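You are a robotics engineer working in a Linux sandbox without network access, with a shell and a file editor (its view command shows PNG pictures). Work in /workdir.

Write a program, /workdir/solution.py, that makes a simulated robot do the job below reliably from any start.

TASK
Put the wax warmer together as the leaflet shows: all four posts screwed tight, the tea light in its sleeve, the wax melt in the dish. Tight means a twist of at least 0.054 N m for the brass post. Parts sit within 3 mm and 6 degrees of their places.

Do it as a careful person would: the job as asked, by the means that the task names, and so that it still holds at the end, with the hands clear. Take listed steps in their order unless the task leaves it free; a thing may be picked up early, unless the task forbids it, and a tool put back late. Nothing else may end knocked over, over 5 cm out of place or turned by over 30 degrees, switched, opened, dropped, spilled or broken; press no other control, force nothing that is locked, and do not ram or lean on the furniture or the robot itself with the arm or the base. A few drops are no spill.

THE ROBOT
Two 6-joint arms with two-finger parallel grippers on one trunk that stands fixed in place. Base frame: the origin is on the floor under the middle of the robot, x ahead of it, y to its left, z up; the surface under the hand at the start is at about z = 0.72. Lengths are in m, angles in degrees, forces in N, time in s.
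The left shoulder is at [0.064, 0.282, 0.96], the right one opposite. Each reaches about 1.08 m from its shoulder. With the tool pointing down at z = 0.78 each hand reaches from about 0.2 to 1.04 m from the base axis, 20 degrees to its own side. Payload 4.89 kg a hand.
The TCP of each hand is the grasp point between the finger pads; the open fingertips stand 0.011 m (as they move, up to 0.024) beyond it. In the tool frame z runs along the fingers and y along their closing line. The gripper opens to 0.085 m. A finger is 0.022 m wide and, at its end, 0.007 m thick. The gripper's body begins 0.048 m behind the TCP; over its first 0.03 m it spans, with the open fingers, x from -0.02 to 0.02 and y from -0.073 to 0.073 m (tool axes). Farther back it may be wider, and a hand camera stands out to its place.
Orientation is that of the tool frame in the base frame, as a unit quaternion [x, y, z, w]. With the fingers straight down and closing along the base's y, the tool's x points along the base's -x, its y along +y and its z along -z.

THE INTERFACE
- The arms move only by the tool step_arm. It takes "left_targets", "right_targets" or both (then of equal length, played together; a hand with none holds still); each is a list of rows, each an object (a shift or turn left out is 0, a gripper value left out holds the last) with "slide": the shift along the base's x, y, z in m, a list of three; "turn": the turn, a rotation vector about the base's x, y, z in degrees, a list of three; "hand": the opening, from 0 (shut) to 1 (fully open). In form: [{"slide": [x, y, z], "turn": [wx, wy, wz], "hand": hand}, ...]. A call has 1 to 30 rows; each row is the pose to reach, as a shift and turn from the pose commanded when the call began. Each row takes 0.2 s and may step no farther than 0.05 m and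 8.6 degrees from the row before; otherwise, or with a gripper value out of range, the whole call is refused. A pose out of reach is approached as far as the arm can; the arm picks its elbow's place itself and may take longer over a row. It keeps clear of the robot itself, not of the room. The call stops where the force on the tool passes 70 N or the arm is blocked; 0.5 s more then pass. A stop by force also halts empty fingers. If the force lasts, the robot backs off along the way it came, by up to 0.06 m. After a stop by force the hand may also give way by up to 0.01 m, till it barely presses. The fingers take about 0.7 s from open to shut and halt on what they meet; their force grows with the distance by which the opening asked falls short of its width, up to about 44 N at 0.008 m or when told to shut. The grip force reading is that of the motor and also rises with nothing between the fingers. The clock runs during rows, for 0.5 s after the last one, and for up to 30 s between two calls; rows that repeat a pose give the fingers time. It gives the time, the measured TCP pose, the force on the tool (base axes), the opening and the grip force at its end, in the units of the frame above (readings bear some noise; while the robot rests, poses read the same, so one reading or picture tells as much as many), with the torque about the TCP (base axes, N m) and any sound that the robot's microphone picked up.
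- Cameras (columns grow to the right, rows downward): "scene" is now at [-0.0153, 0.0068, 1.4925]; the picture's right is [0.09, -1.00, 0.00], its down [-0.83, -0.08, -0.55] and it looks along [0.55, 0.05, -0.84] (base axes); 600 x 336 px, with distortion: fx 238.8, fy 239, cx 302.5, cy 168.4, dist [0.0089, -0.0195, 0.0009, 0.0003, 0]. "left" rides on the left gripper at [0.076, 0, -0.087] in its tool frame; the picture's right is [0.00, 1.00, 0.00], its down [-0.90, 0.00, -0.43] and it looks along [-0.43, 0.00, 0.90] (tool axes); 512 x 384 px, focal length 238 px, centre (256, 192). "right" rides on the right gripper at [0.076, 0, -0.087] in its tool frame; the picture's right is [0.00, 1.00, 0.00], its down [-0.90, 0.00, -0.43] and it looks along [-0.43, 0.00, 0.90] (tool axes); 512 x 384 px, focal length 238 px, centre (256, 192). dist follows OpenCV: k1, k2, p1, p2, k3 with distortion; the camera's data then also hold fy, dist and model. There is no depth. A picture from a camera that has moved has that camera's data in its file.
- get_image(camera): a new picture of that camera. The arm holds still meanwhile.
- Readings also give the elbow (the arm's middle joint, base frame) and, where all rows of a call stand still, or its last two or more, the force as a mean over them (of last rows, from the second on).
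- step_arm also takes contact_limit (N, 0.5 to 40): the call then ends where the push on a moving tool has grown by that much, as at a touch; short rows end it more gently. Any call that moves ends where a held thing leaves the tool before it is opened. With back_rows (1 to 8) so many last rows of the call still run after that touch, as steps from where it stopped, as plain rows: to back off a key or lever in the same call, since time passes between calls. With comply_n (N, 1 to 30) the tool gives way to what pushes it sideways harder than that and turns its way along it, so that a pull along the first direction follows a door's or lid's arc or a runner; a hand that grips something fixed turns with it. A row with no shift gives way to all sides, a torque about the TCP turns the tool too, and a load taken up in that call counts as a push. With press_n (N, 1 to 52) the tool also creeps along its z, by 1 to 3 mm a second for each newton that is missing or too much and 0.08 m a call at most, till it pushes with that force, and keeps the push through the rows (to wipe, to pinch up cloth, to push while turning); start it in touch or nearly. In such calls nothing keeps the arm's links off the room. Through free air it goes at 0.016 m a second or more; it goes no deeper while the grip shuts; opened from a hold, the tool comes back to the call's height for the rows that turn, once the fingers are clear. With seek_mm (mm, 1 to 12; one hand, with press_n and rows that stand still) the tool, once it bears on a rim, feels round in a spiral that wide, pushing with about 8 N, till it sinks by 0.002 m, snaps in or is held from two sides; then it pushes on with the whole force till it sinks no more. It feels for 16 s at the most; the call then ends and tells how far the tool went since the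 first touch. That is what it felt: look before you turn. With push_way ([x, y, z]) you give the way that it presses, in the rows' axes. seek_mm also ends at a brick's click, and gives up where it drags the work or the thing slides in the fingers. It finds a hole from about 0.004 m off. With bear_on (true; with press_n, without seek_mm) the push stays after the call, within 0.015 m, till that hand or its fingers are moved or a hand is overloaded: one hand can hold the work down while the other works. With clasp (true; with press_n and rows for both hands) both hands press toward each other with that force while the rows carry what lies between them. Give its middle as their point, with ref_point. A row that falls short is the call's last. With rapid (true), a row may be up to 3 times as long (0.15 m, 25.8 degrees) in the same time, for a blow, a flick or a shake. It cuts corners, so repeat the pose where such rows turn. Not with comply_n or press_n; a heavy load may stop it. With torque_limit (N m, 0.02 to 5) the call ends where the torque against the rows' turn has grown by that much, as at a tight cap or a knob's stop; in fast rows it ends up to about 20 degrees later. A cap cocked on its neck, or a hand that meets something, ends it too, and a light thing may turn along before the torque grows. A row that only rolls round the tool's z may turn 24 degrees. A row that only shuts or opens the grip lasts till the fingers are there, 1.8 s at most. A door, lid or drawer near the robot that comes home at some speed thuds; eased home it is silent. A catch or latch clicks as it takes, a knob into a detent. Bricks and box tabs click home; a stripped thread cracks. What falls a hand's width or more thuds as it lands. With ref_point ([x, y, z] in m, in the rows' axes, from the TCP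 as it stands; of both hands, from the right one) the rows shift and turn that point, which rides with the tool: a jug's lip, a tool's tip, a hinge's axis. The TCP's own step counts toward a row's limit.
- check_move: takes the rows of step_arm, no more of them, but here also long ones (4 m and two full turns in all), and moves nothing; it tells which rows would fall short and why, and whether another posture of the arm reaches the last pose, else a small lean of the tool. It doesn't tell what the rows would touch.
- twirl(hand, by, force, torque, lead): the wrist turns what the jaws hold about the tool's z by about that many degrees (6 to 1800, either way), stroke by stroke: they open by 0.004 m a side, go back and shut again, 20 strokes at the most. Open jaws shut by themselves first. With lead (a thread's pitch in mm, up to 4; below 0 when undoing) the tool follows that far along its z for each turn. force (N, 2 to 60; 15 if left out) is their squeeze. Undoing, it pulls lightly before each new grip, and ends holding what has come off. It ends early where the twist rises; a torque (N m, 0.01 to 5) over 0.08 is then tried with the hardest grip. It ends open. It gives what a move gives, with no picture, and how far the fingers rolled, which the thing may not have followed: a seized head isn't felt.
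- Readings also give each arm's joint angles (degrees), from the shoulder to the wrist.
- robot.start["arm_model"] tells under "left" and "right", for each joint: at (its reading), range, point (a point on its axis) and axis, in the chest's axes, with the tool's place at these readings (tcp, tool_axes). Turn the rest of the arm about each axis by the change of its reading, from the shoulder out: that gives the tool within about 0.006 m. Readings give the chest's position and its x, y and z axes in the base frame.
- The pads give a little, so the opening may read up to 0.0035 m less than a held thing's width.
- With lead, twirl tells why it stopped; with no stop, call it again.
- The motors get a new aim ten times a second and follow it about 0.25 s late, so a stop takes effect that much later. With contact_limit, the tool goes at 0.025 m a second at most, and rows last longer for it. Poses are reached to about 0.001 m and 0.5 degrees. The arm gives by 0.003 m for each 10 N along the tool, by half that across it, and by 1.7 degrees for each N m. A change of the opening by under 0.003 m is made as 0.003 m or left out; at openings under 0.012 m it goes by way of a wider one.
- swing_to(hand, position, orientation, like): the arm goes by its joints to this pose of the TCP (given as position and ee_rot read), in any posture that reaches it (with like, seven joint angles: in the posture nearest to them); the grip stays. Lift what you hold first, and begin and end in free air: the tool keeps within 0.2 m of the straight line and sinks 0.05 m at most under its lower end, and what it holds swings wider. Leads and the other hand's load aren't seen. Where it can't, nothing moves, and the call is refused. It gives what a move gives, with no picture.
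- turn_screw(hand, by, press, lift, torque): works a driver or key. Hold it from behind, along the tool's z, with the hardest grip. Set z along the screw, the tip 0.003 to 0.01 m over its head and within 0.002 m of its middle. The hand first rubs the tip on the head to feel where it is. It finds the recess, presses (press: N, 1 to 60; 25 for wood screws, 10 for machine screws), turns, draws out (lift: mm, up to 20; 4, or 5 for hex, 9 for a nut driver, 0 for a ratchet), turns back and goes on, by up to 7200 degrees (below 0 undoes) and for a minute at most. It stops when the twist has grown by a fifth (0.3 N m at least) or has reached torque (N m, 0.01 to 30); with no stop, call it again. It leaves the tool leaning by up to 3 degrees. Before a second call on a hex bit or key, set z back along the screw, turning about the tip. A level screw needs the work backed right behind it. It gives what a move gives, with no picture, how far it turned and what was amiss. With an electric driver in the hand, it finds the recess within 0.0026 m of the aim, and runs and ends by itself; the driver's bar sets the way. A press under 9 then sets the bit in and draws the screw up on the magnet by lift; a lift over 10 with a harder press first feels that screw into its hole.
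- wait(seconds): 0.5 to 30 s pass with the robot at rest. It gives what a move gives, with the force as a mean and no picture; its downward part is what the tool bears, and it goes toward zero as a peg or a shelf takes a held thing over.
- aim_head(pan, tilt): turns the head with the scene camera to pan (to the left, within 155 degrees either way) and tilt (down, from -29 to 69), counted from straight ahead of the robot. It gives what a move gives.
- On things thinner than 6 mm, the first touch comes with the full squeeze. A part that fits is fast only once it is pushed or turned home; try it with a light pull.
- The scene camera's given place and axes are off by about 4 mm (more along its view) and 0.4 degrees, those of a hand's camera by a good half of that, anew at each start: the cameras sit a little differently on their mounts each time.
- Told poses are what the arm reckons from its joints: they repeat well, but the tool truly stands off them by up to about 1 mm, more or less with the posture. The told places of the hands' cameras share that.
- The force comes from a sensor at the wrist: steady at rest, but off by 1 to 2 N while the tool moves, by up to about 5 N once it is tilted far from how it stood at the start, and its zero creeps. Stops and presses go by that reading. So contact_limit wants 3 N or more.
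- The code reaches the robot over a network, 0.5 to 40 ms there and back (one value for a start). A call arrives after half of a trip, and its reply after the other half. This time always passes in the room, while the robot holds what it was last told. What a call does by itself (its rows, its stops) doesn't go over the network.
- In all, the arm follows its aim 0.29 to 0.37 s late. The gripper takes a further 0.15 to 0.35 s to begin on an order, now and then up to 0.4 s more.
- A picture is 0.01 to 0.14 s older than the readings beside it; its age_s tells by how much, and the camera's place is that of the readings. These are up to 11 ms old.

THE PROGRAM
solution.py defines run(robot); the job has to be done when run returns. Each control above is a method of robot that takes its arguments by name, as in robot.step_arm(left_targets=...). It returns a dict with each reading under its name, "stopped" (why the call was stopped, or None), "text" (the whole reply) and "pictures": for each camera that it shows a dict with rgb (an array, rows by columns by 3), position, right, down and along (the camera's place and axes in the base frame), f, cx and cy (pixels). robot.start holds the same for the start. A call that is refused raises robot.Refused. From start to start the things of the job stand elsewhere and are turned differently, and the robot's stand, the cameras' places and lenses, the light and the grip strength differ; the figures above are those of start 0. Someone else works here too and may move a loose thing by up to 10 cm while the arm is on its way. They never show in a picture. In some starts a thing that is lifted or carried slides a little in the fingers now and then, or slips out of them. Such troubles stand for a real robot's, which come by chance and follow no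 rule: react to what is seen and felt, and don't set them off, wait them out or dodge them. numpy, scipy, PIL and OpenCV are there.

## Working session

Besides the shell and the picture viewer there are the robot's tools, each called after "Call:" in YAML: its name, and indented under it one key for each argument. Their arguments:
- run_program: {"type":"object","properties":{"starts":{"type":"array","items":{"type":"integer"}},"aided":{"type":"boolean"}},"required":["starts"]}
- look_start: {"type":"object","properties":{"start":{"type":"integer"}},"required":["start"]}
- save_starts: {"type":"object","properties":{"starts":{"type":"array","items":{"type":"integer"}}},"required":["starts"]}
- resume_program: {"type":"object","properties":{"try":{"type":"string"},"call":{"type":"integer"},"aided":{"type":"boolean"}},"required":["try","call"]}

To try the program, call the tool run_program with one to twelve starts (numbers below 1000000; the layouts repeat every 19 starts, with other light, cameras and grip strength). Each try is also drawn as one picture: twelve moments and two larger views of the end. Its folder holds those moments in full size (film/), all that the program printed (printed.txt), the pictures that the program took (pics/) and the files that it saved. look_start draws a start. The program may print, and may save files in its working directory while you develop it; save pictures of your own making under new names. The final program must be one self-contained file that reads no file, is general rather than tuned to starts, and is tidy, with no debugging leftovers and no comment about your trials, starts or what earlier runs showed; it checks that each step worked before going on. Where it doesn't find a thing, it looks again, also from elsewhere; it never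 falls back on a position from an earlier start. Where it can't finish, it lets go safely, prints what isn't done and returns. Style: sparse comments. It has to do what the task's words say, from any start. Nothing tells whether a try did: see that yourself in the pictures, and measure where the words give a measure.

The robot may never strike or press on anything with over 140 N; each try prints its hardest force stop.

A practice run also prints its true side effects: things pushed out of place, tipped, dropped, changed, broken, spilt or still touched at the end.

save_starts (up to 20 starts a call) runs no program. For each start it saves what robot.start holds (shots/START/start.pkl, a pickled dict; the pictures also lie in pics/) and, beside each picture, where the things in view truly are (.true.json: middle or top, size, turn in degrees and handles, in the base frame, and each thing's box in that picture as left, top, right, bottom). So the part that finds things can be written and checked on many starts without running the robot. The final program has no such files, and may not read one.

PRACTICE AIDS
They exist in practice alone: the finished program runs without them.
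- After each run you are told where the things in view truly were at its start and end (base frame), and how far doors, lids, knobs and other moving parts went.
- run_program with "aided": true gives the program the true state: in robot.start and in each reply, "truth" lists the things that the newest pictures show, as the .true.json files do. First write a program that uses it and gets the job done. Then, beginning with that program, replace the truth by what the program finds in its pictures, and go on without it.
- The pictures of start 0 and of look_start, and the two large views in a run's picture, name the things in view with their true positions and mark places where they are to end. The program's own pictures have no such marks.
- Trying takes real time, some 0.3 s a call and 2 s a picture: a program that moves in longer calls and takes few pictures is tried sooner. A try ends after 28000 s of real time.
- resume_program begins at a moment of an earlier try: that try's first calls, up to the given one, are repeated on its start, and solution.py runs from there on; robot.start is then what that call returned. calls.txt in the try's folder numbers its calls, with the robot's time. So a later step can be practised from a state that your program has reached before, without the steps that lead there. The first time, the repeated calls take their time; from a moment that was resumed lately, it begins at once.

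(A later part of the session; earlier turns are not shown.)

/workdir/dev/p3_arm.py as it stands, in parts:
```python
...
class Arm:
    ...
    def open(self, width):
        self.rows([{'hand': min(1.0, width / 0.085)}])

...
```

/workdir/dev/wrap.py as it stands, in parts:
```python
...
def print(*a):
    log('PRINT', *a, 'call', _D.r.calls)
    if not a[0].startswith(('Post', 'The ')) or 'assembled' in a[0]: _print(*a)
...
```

```bash
cd /workdir && sed -n 1021,1546p solution.py
```

```text
            views = self.close_views(place, 0.13 + near_warmer * (0.02 + 0.3 * PARTS[name].seat))
            if len(views) < 2:
                return None
            if near_warmer:
                cover = [] if name == 'post' else [bench.seat(name)]
                warmer = fit(views, scan(views, bench.warmer(), 0.008, spins(6, 2), cover), cover=cover)
                if warmer.support > 0.3:
                    bench.base = warmer
                else:
                    self.sight_warmer(self.look())
                if found := bench.in_seat(name, views):
                    return found
            found = bench.make_out(name, views, place)
            if not found or found.support < 0.3:
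                return None
            place, off = found.middle, gap(found.middle, place)
            if off < 0.045:
                break
        return found if found.support > 0.4 else None

    def locate(self, name):
        """Finds the part: standing on the bench or, if it has been handled, wherever it has ended up."""
        bench, views = self.bench, []
        if name in bench.astray:
            bench.loose.pop(name, None)
        for view in self.overviews():
            if name in bench.survey(view):
                return bench.loose[name]
            if name in bench.astray and not views:
                if found := self.inspect(name, bench.astray[name]):
                    return found
                if name != 'post':
                    del bench.astray[name]
            views.append(bench.mask(view, bench.lookalikes(name)))
        hints = spot(views, MODELS[name], bench.places(0.005), bench.rests(name), 3) if views else []
        for place in [hint.middle for hint in hints] + [bench.base.position]:
            if found := self.inspect(name, place):
                bench.astray[name] = found.middle
                return found
        raise Trouble(f'the {name} is not to be seen')

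    # -- handling

    def carried(self):
        """The held thing, in the base frame."""
        arm = self.arm
        return Thing(self.held.model, arm.position + arm.axes @ self.held.position, arm.axes @ self.held.axes)

    def note_held(self, position, axes):
        part = PARTS[self.holding]
        self.held = Thing(MODELS[self.holding], position, axes)
        rings = [circle(max(0.0, part.radius - 0.007), z, 12 if part.radius > 0.01 else 1)
                 for z in np.linspace(0.007, part.height - 0.007, 1 + int(part.height / 0.014))]
        self.arm.load = np.pad(self.held.at(np.vstack(rings)), ((0, 0), (0, 1)), constant_values=0.008)

    def sight_held(self, view):
        """Corrects the held thing's pose if the picture shows that it has slid in the fingers."""
        arm, believed, ring = self.arm, self.carried(), self.holding == 'top ring'
        turns = rad(ticks(14, 2))[:, None] * (UP if ring else arm.axes[:, 1])
        found = fit([view], scan([view], believed, 0.008, turns, rise=0.016), 0.003, 0.03)
        gain = found.support - fit([view], believed, 0.001, 0.01).support
        if found.support > SURE and gain > (-0.03 if ring else 0.15):  # the ring's holes show even a small slide
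            self.note_held((found.position - arm.position) @ arm.axes, arm.axes.T @ found.axes)

    def has_hold(self):
        return self.arm.width > self.grip - 0.005

    def check_hold(self):
        if not self.has_hold():
            raise Trouble(f'the {self.holding} has left the fingers')

    def best(self, obstacles, positions, axes, costs, width, heights, away=UP):
        """Which of the poses is cheapest, given room at these heights on the way to it; also that room."""
        arm, positions, axes = self.arm, np.array(positions), np.array(axes)

        def likeness(position, frame):
            return np.exp(-((positions - position) ** 2).sum(1) / 0.03 ** 2) * ((axes * frame).sum((1, 2)) > 2.85)

        room = np.min([arm.clearance(obstacles, positions + height * away, axes, width, load=np.zeros((0, 4)))
                       for height in heights], axis=0)
        merit = 30 * np.minimum(room, 0.04) + 70 * np.minimum(room, 0.025) + 200 * np.minimum(room, 0.006)
        merit -= np.array(costs) + 0.1 * np.abs(arm.posture(positions, axes)[2])
        merit -= 1.5 * sum(likeness(*miss) for miss in self.misses)
        for _ in range(25):
            choice = int(np.argmax(merit))
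            if room[choice] < -0.03 or arm.reaches(positions[choice] + np.outer(heights[::-1], away), axes[choice]):
                return choice, room[choice]
            merit -= 10 * likeness(positions[choice], axes[choice])
        return choice, -1.0

    @staticmethod
    def holds(name, upright):
        """Ways to hold a part: the fingertips' height on it, their pitch to its axis, and how far they stay back."""
        tips = [PARTS[name].tips]
        if name == 'top ring':
            return product(tips, [0], [0])
        if name != 'post':
            return chain(product(tips, [0, 15, 25, 35, 40, 45, 50, -15, -25, -35, -45], [0]),
                         product(tips, [35, 37.5, 40, 45], [0.01]))
        if upright:
            return product(tips, range(30, 70, 5), [0])
        return product(tips + [0.008, 0.028, 0.041, 0.067], [*range(-130, -39, 10), *range(30, 131, 10)], [0])

    def side_grasps(self, name, thing):
        """Grasps across the part's axis, each with its cost."""
        part, ring = PARTS[name], name == 'top ring'
        for height, pitch, back in self.holds(name, thing.upright):
            axes = aim(QUARTER / 2, rad(pitch))
            position = (height + 0.008) * UP + (0.008 - tip_reach(part.grip)) * axes[:, 2] + 0.0364 * ring * axes[:, 1]
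            position -= back * way(QUARTER / 2)
            for angle in np.arange(0, 360, 90 if ring else 2 if back else 5):
                turned = replace(thing, axes=thing.axes @ spin(rad(angle)))
                frame = turned.axes @ axes
                if frame[2, 2] < -0.3 and (ring or abs(frame[2, 1]) < 0.1):
                    lowest = (turned.at(position) + tip_reach(part.grip) * frame[:, 2])[2] - 0.011 * abs(frame[2, 0])
                    lift = max(0.0, self.bench.floor + 0.0012 - lowest)
                    cost = (0.04 * abs(pitch) + 2 * (pitch != 0) - 1.2 * (name == 'post' and -76 < pitch < 0)
                            + 100 * (lift + back) + 30 * abs(height - part.tips) + 10 * abs(frame[2, 1]))
                    yield Grasp(turned, position + lift * turned.axes[2], axes, part.grip), cost

    @staticmethod
    def end_grasps(post):
        """Grasps of a lying post by its two shoulders, just over pin and stud, each with its cost."""
        grip = SHOULDER - STUD
        for side, aside, angle in product((-1, 1), (-0.006, 0, 0.006), range(0, 360, 5)):
            axes, turned = turn([side * QUARTER, 0, 0]), replace(post, axes=post.axes @ spin(rad(angle)))
            position = (STUD + grip / 2) * UP - (tip_reach(grip) + 0.0026) * axes[:, 2] + aside * axes[:, 0]
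            lean = np.arccos(-(turned.axes @ axes)[2, 2])
            if lean < rad(22):
                yield Grasp(turned, position, axes, grip), 3 * lean + 100 * abs(aside)

    def choose_grasp(self, name, options, spares):
        """The handiest of the grasps, opened as wide as there is room for."""
        grasps, costs = zip(*options)
        poses = [each.thing.at(each.position) for each in grasps], [each.thing.axes @ each.axes for each in grasps]
        costs = np.array(costs) + [0.1 * (3 - np.trace(frame.T @ self.arm.axes)) for frame in poses[1]]
        away = grasps[0].thing.axes[:, 2] if name == 'top ring' else UP
        for width in grasps[0].grip + np.array(spares):
            choice, room = self.best(self.bench.obstacles(name), *poses, costs, width, (0, 0.025, HOVER), away)
            if room > 0.01:
                break
        return grasps[choice]._replace(width=width, away=away, room=room)

    def plan_grasp(self, name, thing):
        kinds, plans = [(self.side_grasps(name, thing), (0.016 if name in ('post', 'top ring') else 0.022, 0.009))], []
        if name == 'post' and abs(thing.axes[2, 2]) < 0.3:
            kinds.append((self.end_grasps(thing), (0.009,)))
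        for options, spares in kinds:
            options = list(options)
            if options and not any(plan.room > -0.002 for plan in plans):
                plans.append(self.choose_grasp(name, options, spares))
        if not any(plan.room > (-0.005 if name == 'top ring' else -0.03) for plan in plans):
            raise NoWay(f'the {name} lies so that it cannot be gripped')
        return max(plans, key=lambda plan: plan.room)

    def sight_again(self, name, thing):
        """The part as it is seen from just over it, or None."""
        bench, view = self.bench, self.look()
        if name in bench.astray:
            return thing if fit([view], thing, 0.001, 0.01, [bench.warmer()]).support > 0.25 else None
        if name != 'post':
            return self.sight(view, thing, [bench.warmer()], turning=name == 'top ring')
        slot = int(np.argmin(np.linalg.norm(bench.rack.at(SLOTS) - thing.position, axis=1)))
        rack = fit([view], scan([view], bench.filled_rack(slot), 0.012))
        if rack.support < SEEN:
            return None
        bench.rack = rack
        return replace(thing, position=rack.at(SLOTS[slot]))

    def pick(self, name, thing):
        arm, bench = self.arm, self.bench
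        for _ in range(4):
            bench.loose[name] = thing
            planned, position, axes, grip, width, away, _ = self.plan_grasp(name, thing)
            arm.travel(bench.obstacles(), planned.at(position) + HOVER * away, planned.axes @ axes, hand=width)
            thing = self.sight_again(name, planned)
            if thing is None:
                bench.letdowns.append(planned.position)
                raise Trouble(f'the {name} is not where it seemed to be')
            if gap(planned.position, thing.position) < 0.008 and np.trace(planned.axes.T @ thing.axes) > 2.98:
                break
        else:
            raise Trouble(f'the {name} does not stay in one place')
        bench.loose[name], bench.astray[name] = thing, thing.middle
        goal, frame = thing.at(position), thing.axes @ axes
        self.misses.append((goal, frame))
        arm.line(goal + 0.04 * away, frame)
        arm.settle(goal + 0.04 * away, frame)
        short = arm.touch(goal, frame, step=0.005, force=6) * np.linalg.norm(goal - arm.position)
        if short < 0.003:
            arm.settle(goal, frame)
        elif short > 0.009 or name != 'sleeve':  # only the sleeve is tall enough to be taken higher up
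            raise Trouble(f'the fingers met something on their way round the {name}')
        if abs(arm.close() - grip) > 0.004:
            raise Trouble(f'the fingers did not close on the {name}')
        foot = (thing.position - arm.position) @ arm.axes
        self.holding, self.grip = name, grip
        self.note_held(np.r_[foot[0], -position @ axes[:, 1], foot[2]], arm.axes.T @ thing.axes)
        del bench.loose[name]
        arm.line(arm.position + 0.045 * UP, frame, step=0.012)
        self.check_hold()
        self.misses.pop()

    def pose_for(self, position, axes):
        """The tool's pose that puts the held thing there."""
        frame = axes @ self.held.axes.T
        return position - frame @ self.held.position, frame

    def release(self, rise):
        arm, name = self.arm, self.holding
        self.bench.astray[name] = self.carried().middle
        self.holding, self.held, arm.load = None, None, arm.load[:0]
        arm.open(self.grip + (0.018 if name == 'post' else 0.008))
        arm.line(arm.position + rise * UP, step=0.015)

    def set_down(self):
        """Puts the held thing on a free, handy spot of the bench: upright, unless it is a post that is lying."""
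        arm, bench, name = self.arm, self.bench, self.holding
        obstacles, now, height = bench.obstacles(), self.carried(), PARTS[name].height / 2
        centre, pitch = self.held.at(height * UP), np.arctan2(-self.held.axes[0, 2], -self.held.axes[2, 2])
        if name == 'post' and not now.upright:
            pitch, height = wrap(pitch + QUARTER, np.pi) * (self.grip == PARTS[name].grip), POST_RADIUS
        places = bench.places(0.025, inset=0.08)
        places = places[places[:, 0] < bench.rack.position[0] - 0.04]
        room = obstacles.distance(places + 0.005 * UP)
        frames = [aim(heading, pitch) for heading in rad(ticks(170, 20))]
        poses = [(place + height * UP - frame @ centre, frame)
                 for place in places[room >= min(0.09, np.quantile(room, 0.9))] for frame in frames]
        costs = [5 * gap(place, now.position) + 2 * gap(place, arm.root) + 0.2 * (3 - np.trace(frame.T @ arm.axes))
                 for place, frame in poses]
        choice, room = self.best(obstacles, *zip(*poses), costs, self.grip + 0.01, (0.003, HOVER))
        if room < -0.015:
            raise NoWay(f'there is no room to put the {name} down')
        position, axes = poses[choice]
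        arm.travel(obstacles, position + 0.045 * UP, axes)
        self.check_hold()
        arm.touch(position - 0.006 * UP, axes, step=0.002)
        bench.loose[name] = self.carried()
        self.release(HOVER)

    def has_caught(self, weight):
        """Lifts the held thing off its rim; tells whether the base came along, as with a post that is in its thread."""
        arm, rise = self.arm, PARTS[self.holding].rim + 0.003
        arm.line(arm.position + rise * UP, step=0.006)
        return self.holding == 'post' and arm.weight() > weight + 2 and arm.touch(arm.position - 2 * rise * UP, force=3)

    def feel_in(self, position, axes):
        """Lowers the held thing into its seat, which lies lower than the rim round it."""
        arm, name = self.arm, self.holding
        rim, ahead = PARTS[name].rim, bearing(axes[:, 1]) + QUARTER
        levels, start, weight = [rim], 0.018, arm.weight()
        if arm.touch(position + start * UP, axes, step=0.005, force=5):
            if self.has_caught(weight):
                return
            raise Trouble(f'the {name} met something over its seat')
        for far, angle in PROBES:
            aimed = position + 0.001 * far * way(ahead + rad(angle))
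            arm.settle(aimed + start * UP, axes)
            self.check_hold()
            met = arm.touch(aimed - 0.005 * UP, axes)
            self.check_hold()
            if not met:
                raise Trouble(f'the {name} met nothing')
            if name == 'wax melt':
                return
            levels.append(arm.position[2] - position[2])
            level = max(levels[-3:])
            if levels[-1] > level - 0.7 * rim:
                arm.stir()
            if arm.position[2] - position[2] < level - rim / 2 or self.has_caught(weight):
                return
            start = arm.position[2] - position[2]
        raise Trouble(f'the {name} does not go in')

    def place(self, holes=(None,)):
        """Puts the held thing in its seat; a post goes into the handiest of the holes, which is given back."""
        arm, bench, name = self.arm, self.bench, self.holding
        part = PARTS[name]
        above = 0.04 if name == 'post' else max(0.103 - part.seat, 0.008) + 0.025
        options = list(product(holes, rad(np.arange(0, 360, 10.0 if name == 'post' else 90.0))))

        def pose(hole, angle):
            seat = bench.seat(name, hole)
            return self.pose_for(seat.position, seat.axes @ spin(angle))

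        for _ in range(4):
            poses = [pose(*option) for option in options]
            costs = [0.2 * (3 - np.trace(frame.T @ arm.axes)) - 10 * bench.seat(name, hole).position[0]
                     for (hole, _), (_, frame) in zip(options, poses)]
            choice, room = self.best(bench.obstacles('base'), *zip(*poses), costs, part.grip + 0.01, (0, above))
            if room < -0.015:
                raise NoWay(f'there is no room to put the {name} in')
            position, axes = poses[choice]
            back = (0.8 * part.radius + 0.075 * max(0.0, axes[2, 0])) * unit(axes[:, 0] * [1, 1, 0])
            lookouts = [position - share * back + (above + rise) * UP
                        for share, rise in product((1, 0.5, 0), (0, 0.03, 0.06))]
            rooms = arm.clearance(bench.obstacles(), lookouts, [axes] * len(lookouts), arm.width)
            arm.travel(bench.obstacles(), lookouts[np.argmax(np.minimum(rooms, 0.005))], axes)
            self.check_hold()
            view = self.look()
            if name != 'post':
                self.sight_held(view)
            if self.sight_warmer(view):
                break
        else:
            raise Trouble('the base does not stay in one place')
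        position, axes = pose(*options[choice])
        self.misses.append((position, axes))
        arm.travel(bench.obstacles(), position + above * UP, axes)
        arm.settle(position + above * UP, axes)
        self.feel_in(position, axes)
        self.misses.pop()
        self.release(0.045 if name == 'post' else above + 0.02)
        return options[choice][0]

    def make_room(self, name, thing):
        """Moves the nearest loose part away if it keeps the fingers from the thing; tells whether it did."""
        bench = self.bench
        if name not in bench.astray or self.plan_grasp(name, thing).room > 0:
            return False
        gaps = {other: gap(each.position, thing.middle) - PARTS[other].radius
                for other, each in bench.loose.items() if other != name}
        if min(gaps.values(), default=1) > PARTS[name].radius + 0.025:
            return False
        bench.loose[name] = thing
        nearest = min(gaps, key=gaps.get)
        self.pick(nearest, bench.loose[nearest])
        self.set_down()
        del bench.astray[nearest]
        return True

    # -- the posts

    def set_post(self):
        """Stands a post in a free hole: one that has gone astray, else the next from the rack."""
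        bench = self.bench
        holes = bench.free_holes()
        if 'post' not in bench.astray:
            slot = bench.stock.pop(0)
            try:
                self.pick('post', Thing(MODELS['post'], bench.rack.at(SLOTS[slot]), np.eye(3)))
            finally:
                if 'post' not in bench.astray:
                    bench.stock.append(slot)
        else:
            post = self.locate('post')
            for hole in holes:
                off = post.position - bench.seat('post', hole).position + 0.002 * UP
                if post.upright and np.linalg.norm(off) < 0.004:
                    bench.posts[hole] = PARTS['post'].seat
                    return
            if self.make_room('post', post):
                return
            self.pick('post', post)
        if -self.held.position @ self.held.axes[:, 2] < 0.035 or self.held.axes[2, 2] > -0.24:
            self.set_down()
        else:
            bench.posts[self.place(holes)] = PARTS['post'].seat

    def tighten(self, hole):
        arm, bench = self.arm, self.bench
        rolls = rad(np.arange(162, -163, -9.0))
        height = (SHOULDER - 0.024 + tip_reach(0.012)) * UP
        for _ in range(4):
            grasp = bench.seat('post', hole).position + height
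            headings = arm.posture(grasp[None], aim(0)[None])[1][0] + rolls
            foot = bench.posts.pop(hole)
            room = arm.clearance(bench.obstacles(), [grasp] * len(rolls), [aim(heading) for heading in headings], 0.022)
            bench.posts[hole] = foot
            free = max(np.split(np.arange(len(rolls)), np.flatnonzero(room < 0.006)), key=len)
            free = free[room[free] >= 0.006]
            if len(free) < 10:
                raise NoWay('there is no room to turn the post')
            first, last = headings[free[0]], headings[free[-1]]
            arm.travel(bench.obstacles(), grasp + 0.04 * UP, aim(first), hand=0.03)
            if self.sight_warmer(self.look()):
                break
        else:
            raise Trouble('the base does not stay in one place')
        grasp = bench.seat('post', hole).position + height
        bench.astray['post'] = grasp
        del bench.posts[hole]
        arm.settle(grasp + 0.04 * UP, aim(first))
        if arm.touch(grasp, aim(first), step=0.005, force=6):
            raise Trouble('the fingers met something on their way round the post')
        arm.settle(grasp, aim(first))
        twist = self.screw(*np.degrees([first, last]))
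        print(f'Post {len(bench.posts) + 1} is tight: it bore {twist:.3f} N m.')
        bench.posts[hole] = SCREWED_IN
        del bench.astray['post']
        arm.open(0.03)
        arm.line(arm.position + 0.05 * UP)

    def screw(self, first, last):
        """Screws in the post between the fingers by strokes from the first heading to the last; gives its twist."""
        arm, turned = self.arm, 0.0

        def heading():
            return np.degrees(arm.unfold(arm.position, arm.axes)[5])

        def regrip():
            arm.open(0.022)
            if heading() - last < 50:
                back = first - heading()
                arm.rows([{'turn': [0, 0, angle]} for angle in [*np.linspace(0, back, int(back / 23) + 2)[1:], back]])
            if abs(arm.close() - PARTS['post'].grip) > 0.004:
                raise Trouble('the fingers did not close on the post')

        def stalls(step, most, twist):
            """A stroke from a fresh grip, pressing the base onto the bench; tells whether the twist rose that far."""
            nonlocal turned
            regrip()
            before = heading()
            stroke = [{'turn': [0, 0, -angle]} for angle in np.arange(step, min(most, before - last + 3), step)]
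            stopped = arm.rows(stroke, torque_limit=twist, press_n=6)['stopped']
            turned += before - heading()
            return 'torque' in (stopped or '')

        for _ in range(15):
            if stalls(23, 360, 0.07) if turned < 1150 else stalls(11, 330, TIGHT):
                for twist in (1.7 * TIGHT, 1.45 * TIGHT, 1.2 * TIGHT):
                    if stalls(5, 41, twist) and stalls(5, 41, twist):
                        stalls(4, 21, 0.3)  # the wrist springs back after a stop, so end on a plain forward turn
                        return twist
            if turned > 2300:
                break
        raise Trouble('the post does not come tight')

    def mount_post(self):
        """Takes one post a step further; tells whether it is tight."""
        for hole, foot in self.bench.posts.items():
            if foot != SCREWED_IN:
                self.tighten(hole)
                return True
        self.set_post()
        return False

    # -- the other parts

    def fit_part(self, name):
        """Takes the part a step further; tells whether it is seen to sit in its place."""
        bench, thing = self.bench, self.locate(name)
        off = thing.position - bench.seat(name).position
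        if np.hypot(*off[:2]) < 0.0025 and abs(off[2]) < 0.003 and thing.axes[2, 2] > np.cos(rad(5)):
            print(f'The {name} is in its place, {1000 * np.linalg.norm(off):.1f} mm off.')
            bench.fitted.append(name)
            del bench.astray[name]
            return True
        if not self.make_room(name, thing):
            self.pick(name, thing)
            if self.held.axes[2, 2] > -0.99:
                self.set_down()
            else:
                self.place()
        return False

    # -- troubles

    def regroup(self):
        """Gets the hand empty and clear."""
        arm, clear = self.arm, self.bench.floor + 0.14
        arm.call('wait', seconds=1)
        if not self.held:
            arm.open(arm.width + 0.012)
        elif not self.has_hold():
            self.release(0.0)
        arm.line(np.r_[arm.position[:2], max(arm.position[2], clear)], step=0.015)
        if self.held:
            self.set_down()

    def persist(self, step, *arguments):
        """Repeats a step until it tells that it is done, getting clear after each trouble."""
        troubled = False
        for _ in range(TRIES):
            try:
                if troubled:
                    self.regroup()
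                troubled = False
                if step(*arguments):
                    return
            except Trouble as trouble:
                print(f'Trouble: {trouble}.')
                troubled = True
        raise Trouble('too many tries')

    def park_left(self):
        """Takes the idle arm round the shelf's front and out of the other's way."""
        middle, half = np.array(SHELF_FRONT)
        shelf = Obstacles(self.bench.floor, [(self.bench.rack.position + middle, np.eye(3), half)])
        with suppress(NoWay):
            self.left.follow(self.left.route(shelf, PARKED, aim(0), self.left.width, margin=0.04), contact_limit=8)

    def assemble(self):
        self.left.line(np.r_[self.left.position[:2], 1.13], step=0.04)
        self.find_rack()
        self.park_left()
        self.persist(self.calibrate)
        for _ in HOLES:
            self.persist(self.mount_post)
        for name in list(PARTS)[1:]:
            self.persist(self.fit_part, name)

    def withdraw(self):
        arm = self.arm
        try:
            if self.held:
                self.regroup()
        except Trouble:
            if self.held:
                arm.touch(np.r_[arm.position[:2], self.bench.floor], step=0.004)
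                self.release(HOVER)
        arm.open(arm.width + 0.012)
        arm.line(np.r_[arm.position[:2], max(arm.position[2], self.bench.floor + 0.24)])


def run(robot):
    job = Job(robot)
    try:
        job.assemble()
        print('The wax warmer is assembled.')
    except (Trouble, robot.Refused) as trouble:
        posts = len(HOLES) - list(job.bench.posts.values()).count(SCREWED_IN)
        missing = [f'{posts} of the posts'] * (posts > 0)
        missing += [name for name in list(PARTS)[1:] if name not in job.bench.fitted]
        print(f'Gave up ({trouble}). Not done: {", ".join(missing)}.')
    job.withdraw()
```

```bash
cd /workdir && sed -n 150,182p runs/051_start253/calls.txt | cut -c1-220; grep -n "" runs/051_start253/printed.txt | head -30
cat > solution.py <<'EOF'
def run(robot):
    s = robot.start
    print(s['right_position'], s['right_gripper_width'], s['right_ft_force'])
    r = robot.get_image(camera='right')
    for t in r.get('truth', []):
        print(t)
EOF
```

```text
150 296.6 s get_image
151 298.5 s step_arm
152 299.8 s step_arm
153 301.0 s step_arm
154 302.3 s step_arm
155 305.1 s step_arm
156 306.4 s step_arm
157 307.7 s step_arm
158 308.9 s step_arm
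159 310.2 s step_arm
160 312.0 s step_arm
161 312.0 s check_move
162 315.5 s step_arm
163 315.5 s get_image
164 317.3 s step_arm
165 318.6 s step_arm
166 319.8 s step_arm
167 321.1 s step_arm
168 322.1 s wait
169 324.1 s step_arm
170 325.4 s step_arm
171 326.6 s step_arm
172 327.9 s step_arm
173 329.2 s step_arm
174 333.2 s step_arm
175 334.5 s step_arm
176 336.3 s step_arm
177 341.8 s step_arm
178 344.0 s step_arm
179 344.0 s get_image
180 351.0 s step_arm
181 351.0 s get_image
182 357.0 s step_arm
1:Post 1 is tight: it bore 0.092 N m.
2:Post 2 is tight: it bore 0.092 N m.
3:Trouble: the fingers did not close on the post.
4:Trouble: the fingers did not close on the post.
5:Post 3 is tight: it bore 0.092 N m.
6:Post 4 is tight: it bore 0.092 N m.
7:The tea light is in its place, 1.3 mm off.
8:The sleeve is in its place, 0.4 mm off.
9:The top ring is in its place, 0.8 mm off.
10:The dish is in its place, 0.6 mm off.
11:The wax melt is in its place, 0.3 mm off.
12:The wax warmer is assembled.
```

Call:
resume_program:
  try: "051_start253"
  call: 174
  aided: true

```text
start 253: the program ran to its end; ended at 333 s after 1 calls; force stops 0; side effects: ww post2 is still touched; picture: runs/052_start253/film.png
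truly, at the start (base frame, m): warmer base middle [0.588, 0.067, 0.733], turned -41.0 degrees; tea light middle [0.511, 0.344, 0.728], turned 36.0 degrees; amber glass sleeve middle [0.502, 0.203, 0.743], turned -41.0 degrees; top ring middle [0.555, -0.139, 0.727], turned -84.0 degrees; melt dish middle [0.432, -0.009, 0.732], turned 163.0 degrees; wax melt middle [0.428, -0.111, 0.73], turned -50.0 degrees; brass post middle [0.64, 0.337, 0.769], turned -90.0 degrees; brass post middle [0.64, 0.289, 0.769], turned -90.0 degrees; brass post middle [0.64, 0.241, 0.769], turned -90.0 degrees; brass post middle [0.64, 0.193, 0.769], turned -90.0 degrees; wax warmer leaflet middle [0.797, 0.08, 0.848], turned -89.0 degrees; address label middle [0.618, -0.415, 0.795], turned -90.0 degrees; label feeder middle [0.656, -0.415, 0.757], turned -90.0 degrees; wax melt box middle [0.425, -0.335, 0.736], turned -88.0 degrees; cedar candle tin middle [0.51, -0.41, 0.741], turned -90.0 degrees
truly, at the end (base frame, m): warmer base middle [0.588, 0.066, 0.733], turned -40.0 degrees; tea light middle [0.511, 0.344, 0.728], turned 36.0 degrees; amber glass sleeve middle [0.502, 0.203, 0.743], turned -41.0 degrees; top ring middle [0.555, -0.139, 0.727], turned -84.0 degrees; melt dish middle [0.432, -0.009, 0.732], turned 163.0 degrees; wax melt middle [0.428, -0.111, 0.73], turned -50.0 degrees; brass post middle [0.64, 0.337, 0.769], turned -90.0 degrees; brass post middle [0.607, 0.112, 0.757], turned -135.0 degrees; brass post middle [0.592, 0.026, 0.778], turned -110.0 degrees; brass post middle [0.628, 0.07, 0.778], turned -105.0 degrees; wax warmer leaflet middle [0.797, 0.08, 0.848], turned -89.0 degrees
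[0.5775, 0.1034, 0.8094] 0.006 [-1.4, 1.2, 2.0]
{'name': 'warmer base', 'centre': [0.588, 0.066, 0.733], 'size': [0.104, 0.104, 0.026], 'yaw': -40.0, 'tilt': 0, 'foot_top_z': [0.72, 0.746]}
{'name': 'tea light', 'centre': [0.511, 0.344, 0.728], 'size': [0.038, 0.038, 0.016], 'yaw': 36.0, 'tilt': 0, 'foot_top_z': [0.72, 0.736]}
{'name': 'amber glass sleeve', 'centre': [0.502, 0.203, 0.743], 'size': [0.054, 0.054, 0.046], 'yaw': -41.0, 'tilt': 0, 'foot_top_z': [0.72, 0.766]}
{'name': 'top ring', 'centre': [0.555, -0.139, 0.727], 'size': [0.104, 0.104, 0.015], 'yaw': -84.0, 'tilt': 0, 'foot_top_z': [0.72, 0.735]}
{'name': 'melt dish', 'centre': [0.432, -0.009, 0.732], 'size': [0.058, 0.058, 0.024], 'yaw': 163.0, 'tilt': 0, 'foot_top_z': [0.72, 0.744]}
{'name': 'wax melt', 'centre': [0.428, -0.111, 0.73], 'size': [0.032, 0.032, 0.02], 'yaw': -50.0, 'tilt': 0, 'foot_top_z': [0.72, 0.74]}
{'name': 'brass post', 'centre': [0.64, 0.337, 0.769], 'size': [0.012, 0.012, 0.091], 'yaw': -90.0, 'tilt': 0, 'foot_top_z': [0.724, 0.815]}
{'name': 'brass post', 'centre': [0.607, 0.112, 0.757], 'size': [0.012, 0.012, 0.091], 'yaw': -135.0, 'tilt': 37, 'foot_top_z': [0.716, 0.798]}
{'name': 'brass post', 'centre': [0.592, 0.026, 0.778], 'size': [0.012, 0.012, 0.091], 'yaw': -110.0, 'tilt': 0, 'foot_top_z': [0.732, 0.823]}
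{'name': 'brass post', 'centre': [0.628, 0.07, 0.778], 'size': [0.012, 0.012, 0.091], 'yaw': -105.0, 'tilt': 0, 'foot_top_z': [0.732, 0.823]}
{'name': 'wax warmer leaflet', 'centre': [0.797, 0.08, 0.848], 'size': [0.42, 0.188, 0.257], 'yaw': -89.0, 'tilt': 0, 'foot_top_z': [0.72, 0.977]}
```

```bash
cd /workdir && cp dev/final_v2.py solution.py && ls runs/052_start253 runs/052_start253/pics runs/051_start253 && ls runs/051_start253/pics | head -40; cat dev/wrap.py | head -80
```

```text
runs/051_start253:
calls.txt
film
film.png
pics
printed.txt
solution.py

runs/052_start253:
calls.txt
film
film.png
pics
printed.txt
solution.py

runs/052_start253/pics:
210_right.json
210_right.png
000_left.json
000_left.png
000_right.json
000_right.png
000_scene.json
000_scene.png
003_right.json
003_right.png
007_right.json
007_right.png
010_right.json
010_right.png
013_right.json
013_right.png
016_right.json
016_right.png
019_right.json
019_right.png
022_right.json
022_right.png
038_right.json
038_right.png
054_right.json
054_right.png
104_right.json
104_right.png
119_right.json
119_right.png
137_right.json
137_right.png
182_right.json
182_right.png
196_right.json
196_right.png
214_right.json
214_right.png
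216_right.json
216_right.png
218_right.json
218_right.png


# ---- dev wrapper
import pickle, traceback, sys, time
_N = {'tea light': 'tea light', 'sleeve': 'amber glass sleeve', 'top ring': 'top ring', 'dish': 'melt dish', 'wax melt': 'wax melt', 'base': 'warmer base', 'post': 'brass post'}
np.set_printoptions(precision=1, suppress=True, linewidth=220)
class _D: n = 0; truth = []; job = None; last = {}; r = None
def log(*a):
    t = _D.job.arm.state['t'] if _D.job else 0
    with open('log.txt', 'a') as f: f.write('%6.1f ' % t + ' '.join(str(x) for x in a) + '\n')
_print = print
def print(*a):
    log('PRINT', *a, 'call', _D.r.calls)
    if not a[0].startswith(('Post', 'The ')) or 'assembled' in a[0]: _print(*a)
class _R:
    def __init__(s, r): s.r = r; s.start = r.start; s.Refused = r.Refused; s.calls = 0; _D.r = s
    def __getattr__(s, k):
        def f(**a):
            r = getattr(s.r, k)(**a); s.calls += 1
            for l in r.get('text', '').split('\n'):
                if 'sound' in l or 'heard' in l or 'microphone' in l or 'leant' in l or 'rubbed' in l: log('SOUND', l)
                elif ':' not in l and 'pics' not in l and l[:25] not in _D.last: _D.last[l[:25]] = 1; log('TEXT', l)
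            if k == 'get_image':
                cam = a['camera']; q = dict(r['pictures'][cam]); q['truth'] = _D.truth = r.get('truth', []); j = _D.job
                q['state'] = {x: v for x, v in j.arm.state.items() if x not in ('pictures', 'arm_model', 'truth')}
                q['rgb'] = cv2.imencode('.png', q['rgb'])[1]; q['lens'] = j.lens; q['job'] = _dump(j)
                tag = '_'.join([fr.name for fr in traceback.extract_stack() if fr.name in vars(Job) and fr.name not in ('look', 'persist', 'tour', 'assemble')][-2:])
                pickle.dump(q, open('%03d_%s.pkl' % (_D.n, tag), 'wb')); log('pic', _D.n, tag, 'call', s.calls); _D.n += 1
                for t in _D.truth:
                    if t['name'] in _N.values() and t['name'] != 'brass post' or 'leaflet' in t['name']:
                        o = _D.last.get(t['name'])
                        if o and gap(o['centre'], t['centre']) > 0.006: log('   truth moved', t['name'], o['centre'], t['centre'], o.get('yaw'), t.get('yaw'), 'tilt', t.get('tilt'))
                        _D.last[t['name']] = t
            elif r.get('stopped') and ('contact_limit' not in a and 'torque_limit' not in a or 'left the tool' in r['stopped']): log('STOP', r['stopped'], 'call', s.calls)
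            return r
        return f
def _dump(j):
    T = lambda t: t and (t.position, t.axes, t.support)
    b = j.bench
    return dict(floor=b.floor, rack=T(b.rack), leaflet=T(b.leaflet), base=T(b.base), stock=list(b.stock), posts=dict(b.posts), loose={k: T(v) for k, v in b.loose.items()}, fitted=list(b.fitted), held=T(j.held), holding=j.holding, astray=dict(b.astray), load=j.arm.load)
def _err(t, name=None):
    if not isinstance(t, Thing): return t
    name = name or next((k for k, m in MODELS.items() if m.shape is t.model.shape), 'base' if t.model.colour is CLAY else 'rack')
    c = [x for x in _D.truth if x['name'] == _N.get(name)]
    s = '%s s%.2f %s tilt %.1f' % (name, t.support, np.round(t.position * 1000, 1), np.degrees(np.arccos(min(1, t.axes[2, 2]))))
    if c:
        m = t.at([0, 0, PARTS[name].height / 2 if name in PARTS else 0.013])
        x = min(c, key=lambda x: gap(x['centre'], m))
        s += ' err %s true tilt %s' % ((m - x['centre']) * 1000, x.get('tilt', 0))
        if name in ('base', 'top ring'): s += ' yaw %.0f' % np.degrees(wrap(t.yaw - rad(x['yaw'] + 45), QUARTER))
    return s
def _trace(cls, name, after):
    f = getattr(cls, name); static = isinstance(vars(cls)[name], staticmethod)
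    def w(*a, **k):
        t0 = time.process_time(); r = f(*a, **k); dt = time.process_time() - t0
        log(name, after(a[0], a[1:], r), 'cpu %.0f' % dt if dt > 5 else ''); return r
    setattr(cls, name, staticmethod(w) if static else w)
_trace(Job, 'find_rack', lambda s, a, r: (s.bench.rack.position * 1000, round(s.bench.rack.support, 2), s.bench.leaflet.position * 1000, round(np.degrees(s.bench.leaflet.yaw)), round(s.bench.leaflet.support, 2)))
_trace(Job, 'calibrate', lambda s, a, r: ((s.lens[0] - [0.076, 0, -0.087]) * 1000, round(s.bench.floor, 4)))
_trace(Bench, 'survey', lambda s, a, r: '; '.join(k + ' %.2f' % v.support + _err(v).partition('err')[2].partition('true')[0] for k, v in s.loose.items()))
_trace(Bench, 'make_out', lambda s, a, r: '%d views %s' % (len(a[1]), _err(r)))
_trace(Bench, 'in_seat', lambda s, a, r: _err(r))
_trace(Job, 'sight', lambda s, a, r: _err(r)); _trace(Job, 'sight_again', lambda s, a, r: _err(r))
_trace(Job, 'best', lambda s, a, r: 'room %.3f tool %s heading %.0f' % (r[1], np.round(np.array(a[2][r[0]])[:, 2] * 10), np.degrees(bearing(-np.array(a[2][r[0]])[:, 0]))))
_trace(Job, 'plan_grasp', lambda s, a, r: '%s at %s pitch %.0f w %.3f room %.3f' % (a[0], r.position * 1000, np.degrees(np.arctan2(r.axes[:, 2] @ way(np.array(QUARTER / 2)), -r.axes[2, 2])), r.width, r.room))
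_trace(Arm, 'touch', lambda s, a, r: (r, (s.position - a[0]) * 1000, s.reading('ft_force'), s.width))
_trace(Arm, 'close', lambda s, a, r: (r, s.reading('finger_force')))
_trace(Job, 'pick', lambda s, a, r: a[0]); _trace(Job, 'place', lambda s, a, r: r); _trace(Job, 'set_down', lambda s, a, r: a); _trace(Job, 'make_room', lambda s, a, r: r)
_stir = Arm.stir
def _stir2(s):
    p = s.position; _stir(s); log('stir', (s.position - p) * 1000, s.reading('ft_force'))
Arm.stir = _stir2
_rows = Arm.rows
def _rows2(s, rows, **k):
    r = _rows(s, rows, **k)
    if 'press_n' in k and 'turn' in rows[-1]: log('   turn', len(rows), rows[-1]['turn'][2], bool(r['stopped']), 'h %.0f' % np.degrees(s.unfold(s.position, s.axes)[5]), 'M', s.reading('moment')[2], 'z %.4f' % s.position[2], s.reading('ft_force'))
    return r
Arm.rows = _rows2
_init = Job.__init__
def _init2(s, robot): _init(s, robot); _D.job = s
```

```bash
cd /workdir && python3 -c "
from PIL import Image
fs=['runs/051_start253/pics/196_right.png','runs/052_start253/pics/210_right.png','runs/051_start253/pics/214_right.png','runs/051_start253/pics/216_right.png']
im=Image.new('RGB',(1024,768))
for i,f in enumerate(fs): im.paste(Image.open(f).convert('RGB'),((i%2)*512,(i//2)*384))
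im.save('/tmp/m253.png')
"; cat runs/052_start253/calls.txt | tail -5; cat runs/052_start253/pics/210_right.json | head -30
```

```text
171 326.6 s step_arm
172 327.9 s step_arm
173 329.2 s step_arm
174 333.2 s step_arm
175 333.2 s get_image
{"position": [0.4716, 0.0823, 0.8481], "right": [-0.1798, 0.9837, 0.0027], "down": [0.5598, 0.1001, 0.8226], "along": [0.809, 0.1494, -0.5686], "f": 237.6, "cx": 256.0, "cy": 192.0, "age_s": 0.026}
```

View /tmp/m253.png

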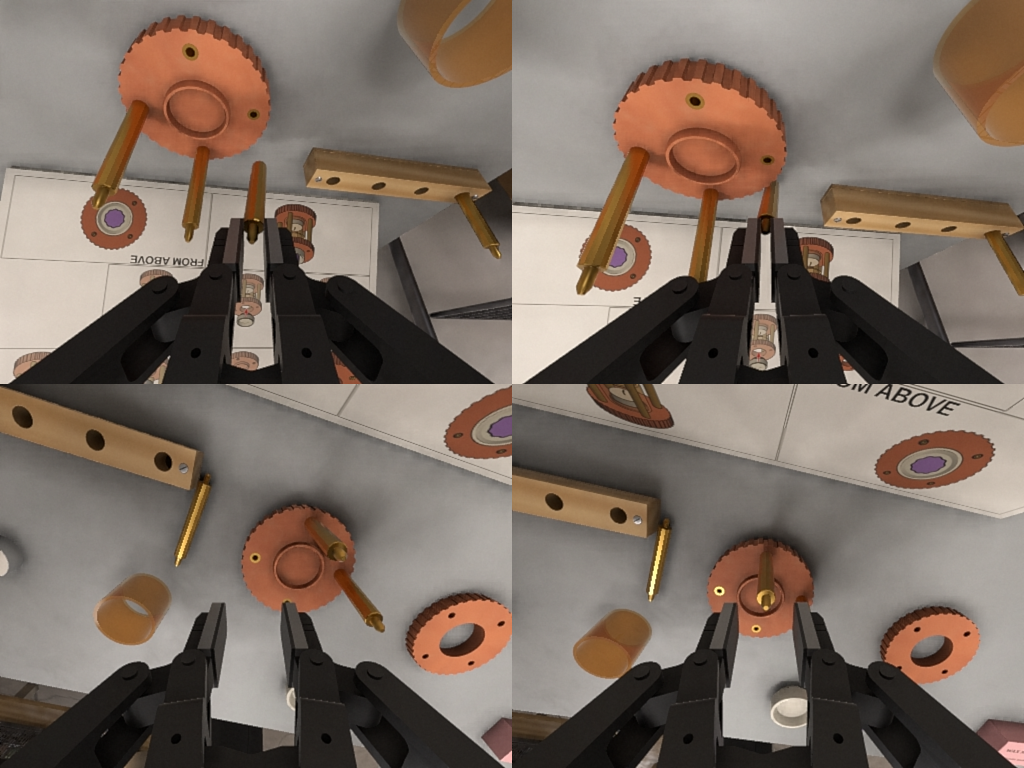

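```bash
cd /workdir && cmp dev/final_v2.py solution.py && cat dev/slide.py | head -60; ls runs | tail -30; du -sh runs
```

```text
# ---- dev: pretended slides
_SL = {'post': [18, 4.5, 25, 10], 'tea light': [3], 'sleeve': [9], 'top ring': [5], 'dish': [4], 'wax melt': [4]}
_feel = Job.place
def _place3(s, *a):
    if not hasattr(s, 'sl'): s.sl = {k: list(v) for k, v in _SL.items()}
    if s.sl[s.holding]:
        d = s.sl[s.holding].pop(0); s.held.position = s.held.position + 0.001 * d * s.held.axes[:, 2]; log('PRETENDED SLIDE', d)
    return _feel(s, *a)
Job.place = _place3
_trace(Job, 'has_caught', lambda s, a, r: (a, r)); _trace(Arm, 'weight', lambda s, a, r: r)
048_start218
049_start219
049_start220
049_start221
049_start222
049_start223
049_start224
049_start225
049_start226
049_start227
050_start238
050_start239
050_start240
050_start241
050_start242
050_start243
050_start244
050_start245
050_start246
051_start247
051_start248
051_start249
051_start250
051_start251
051_start252
051_start253
051_start254
051_start255
051_start256
052_start253
5.3G	runs
```

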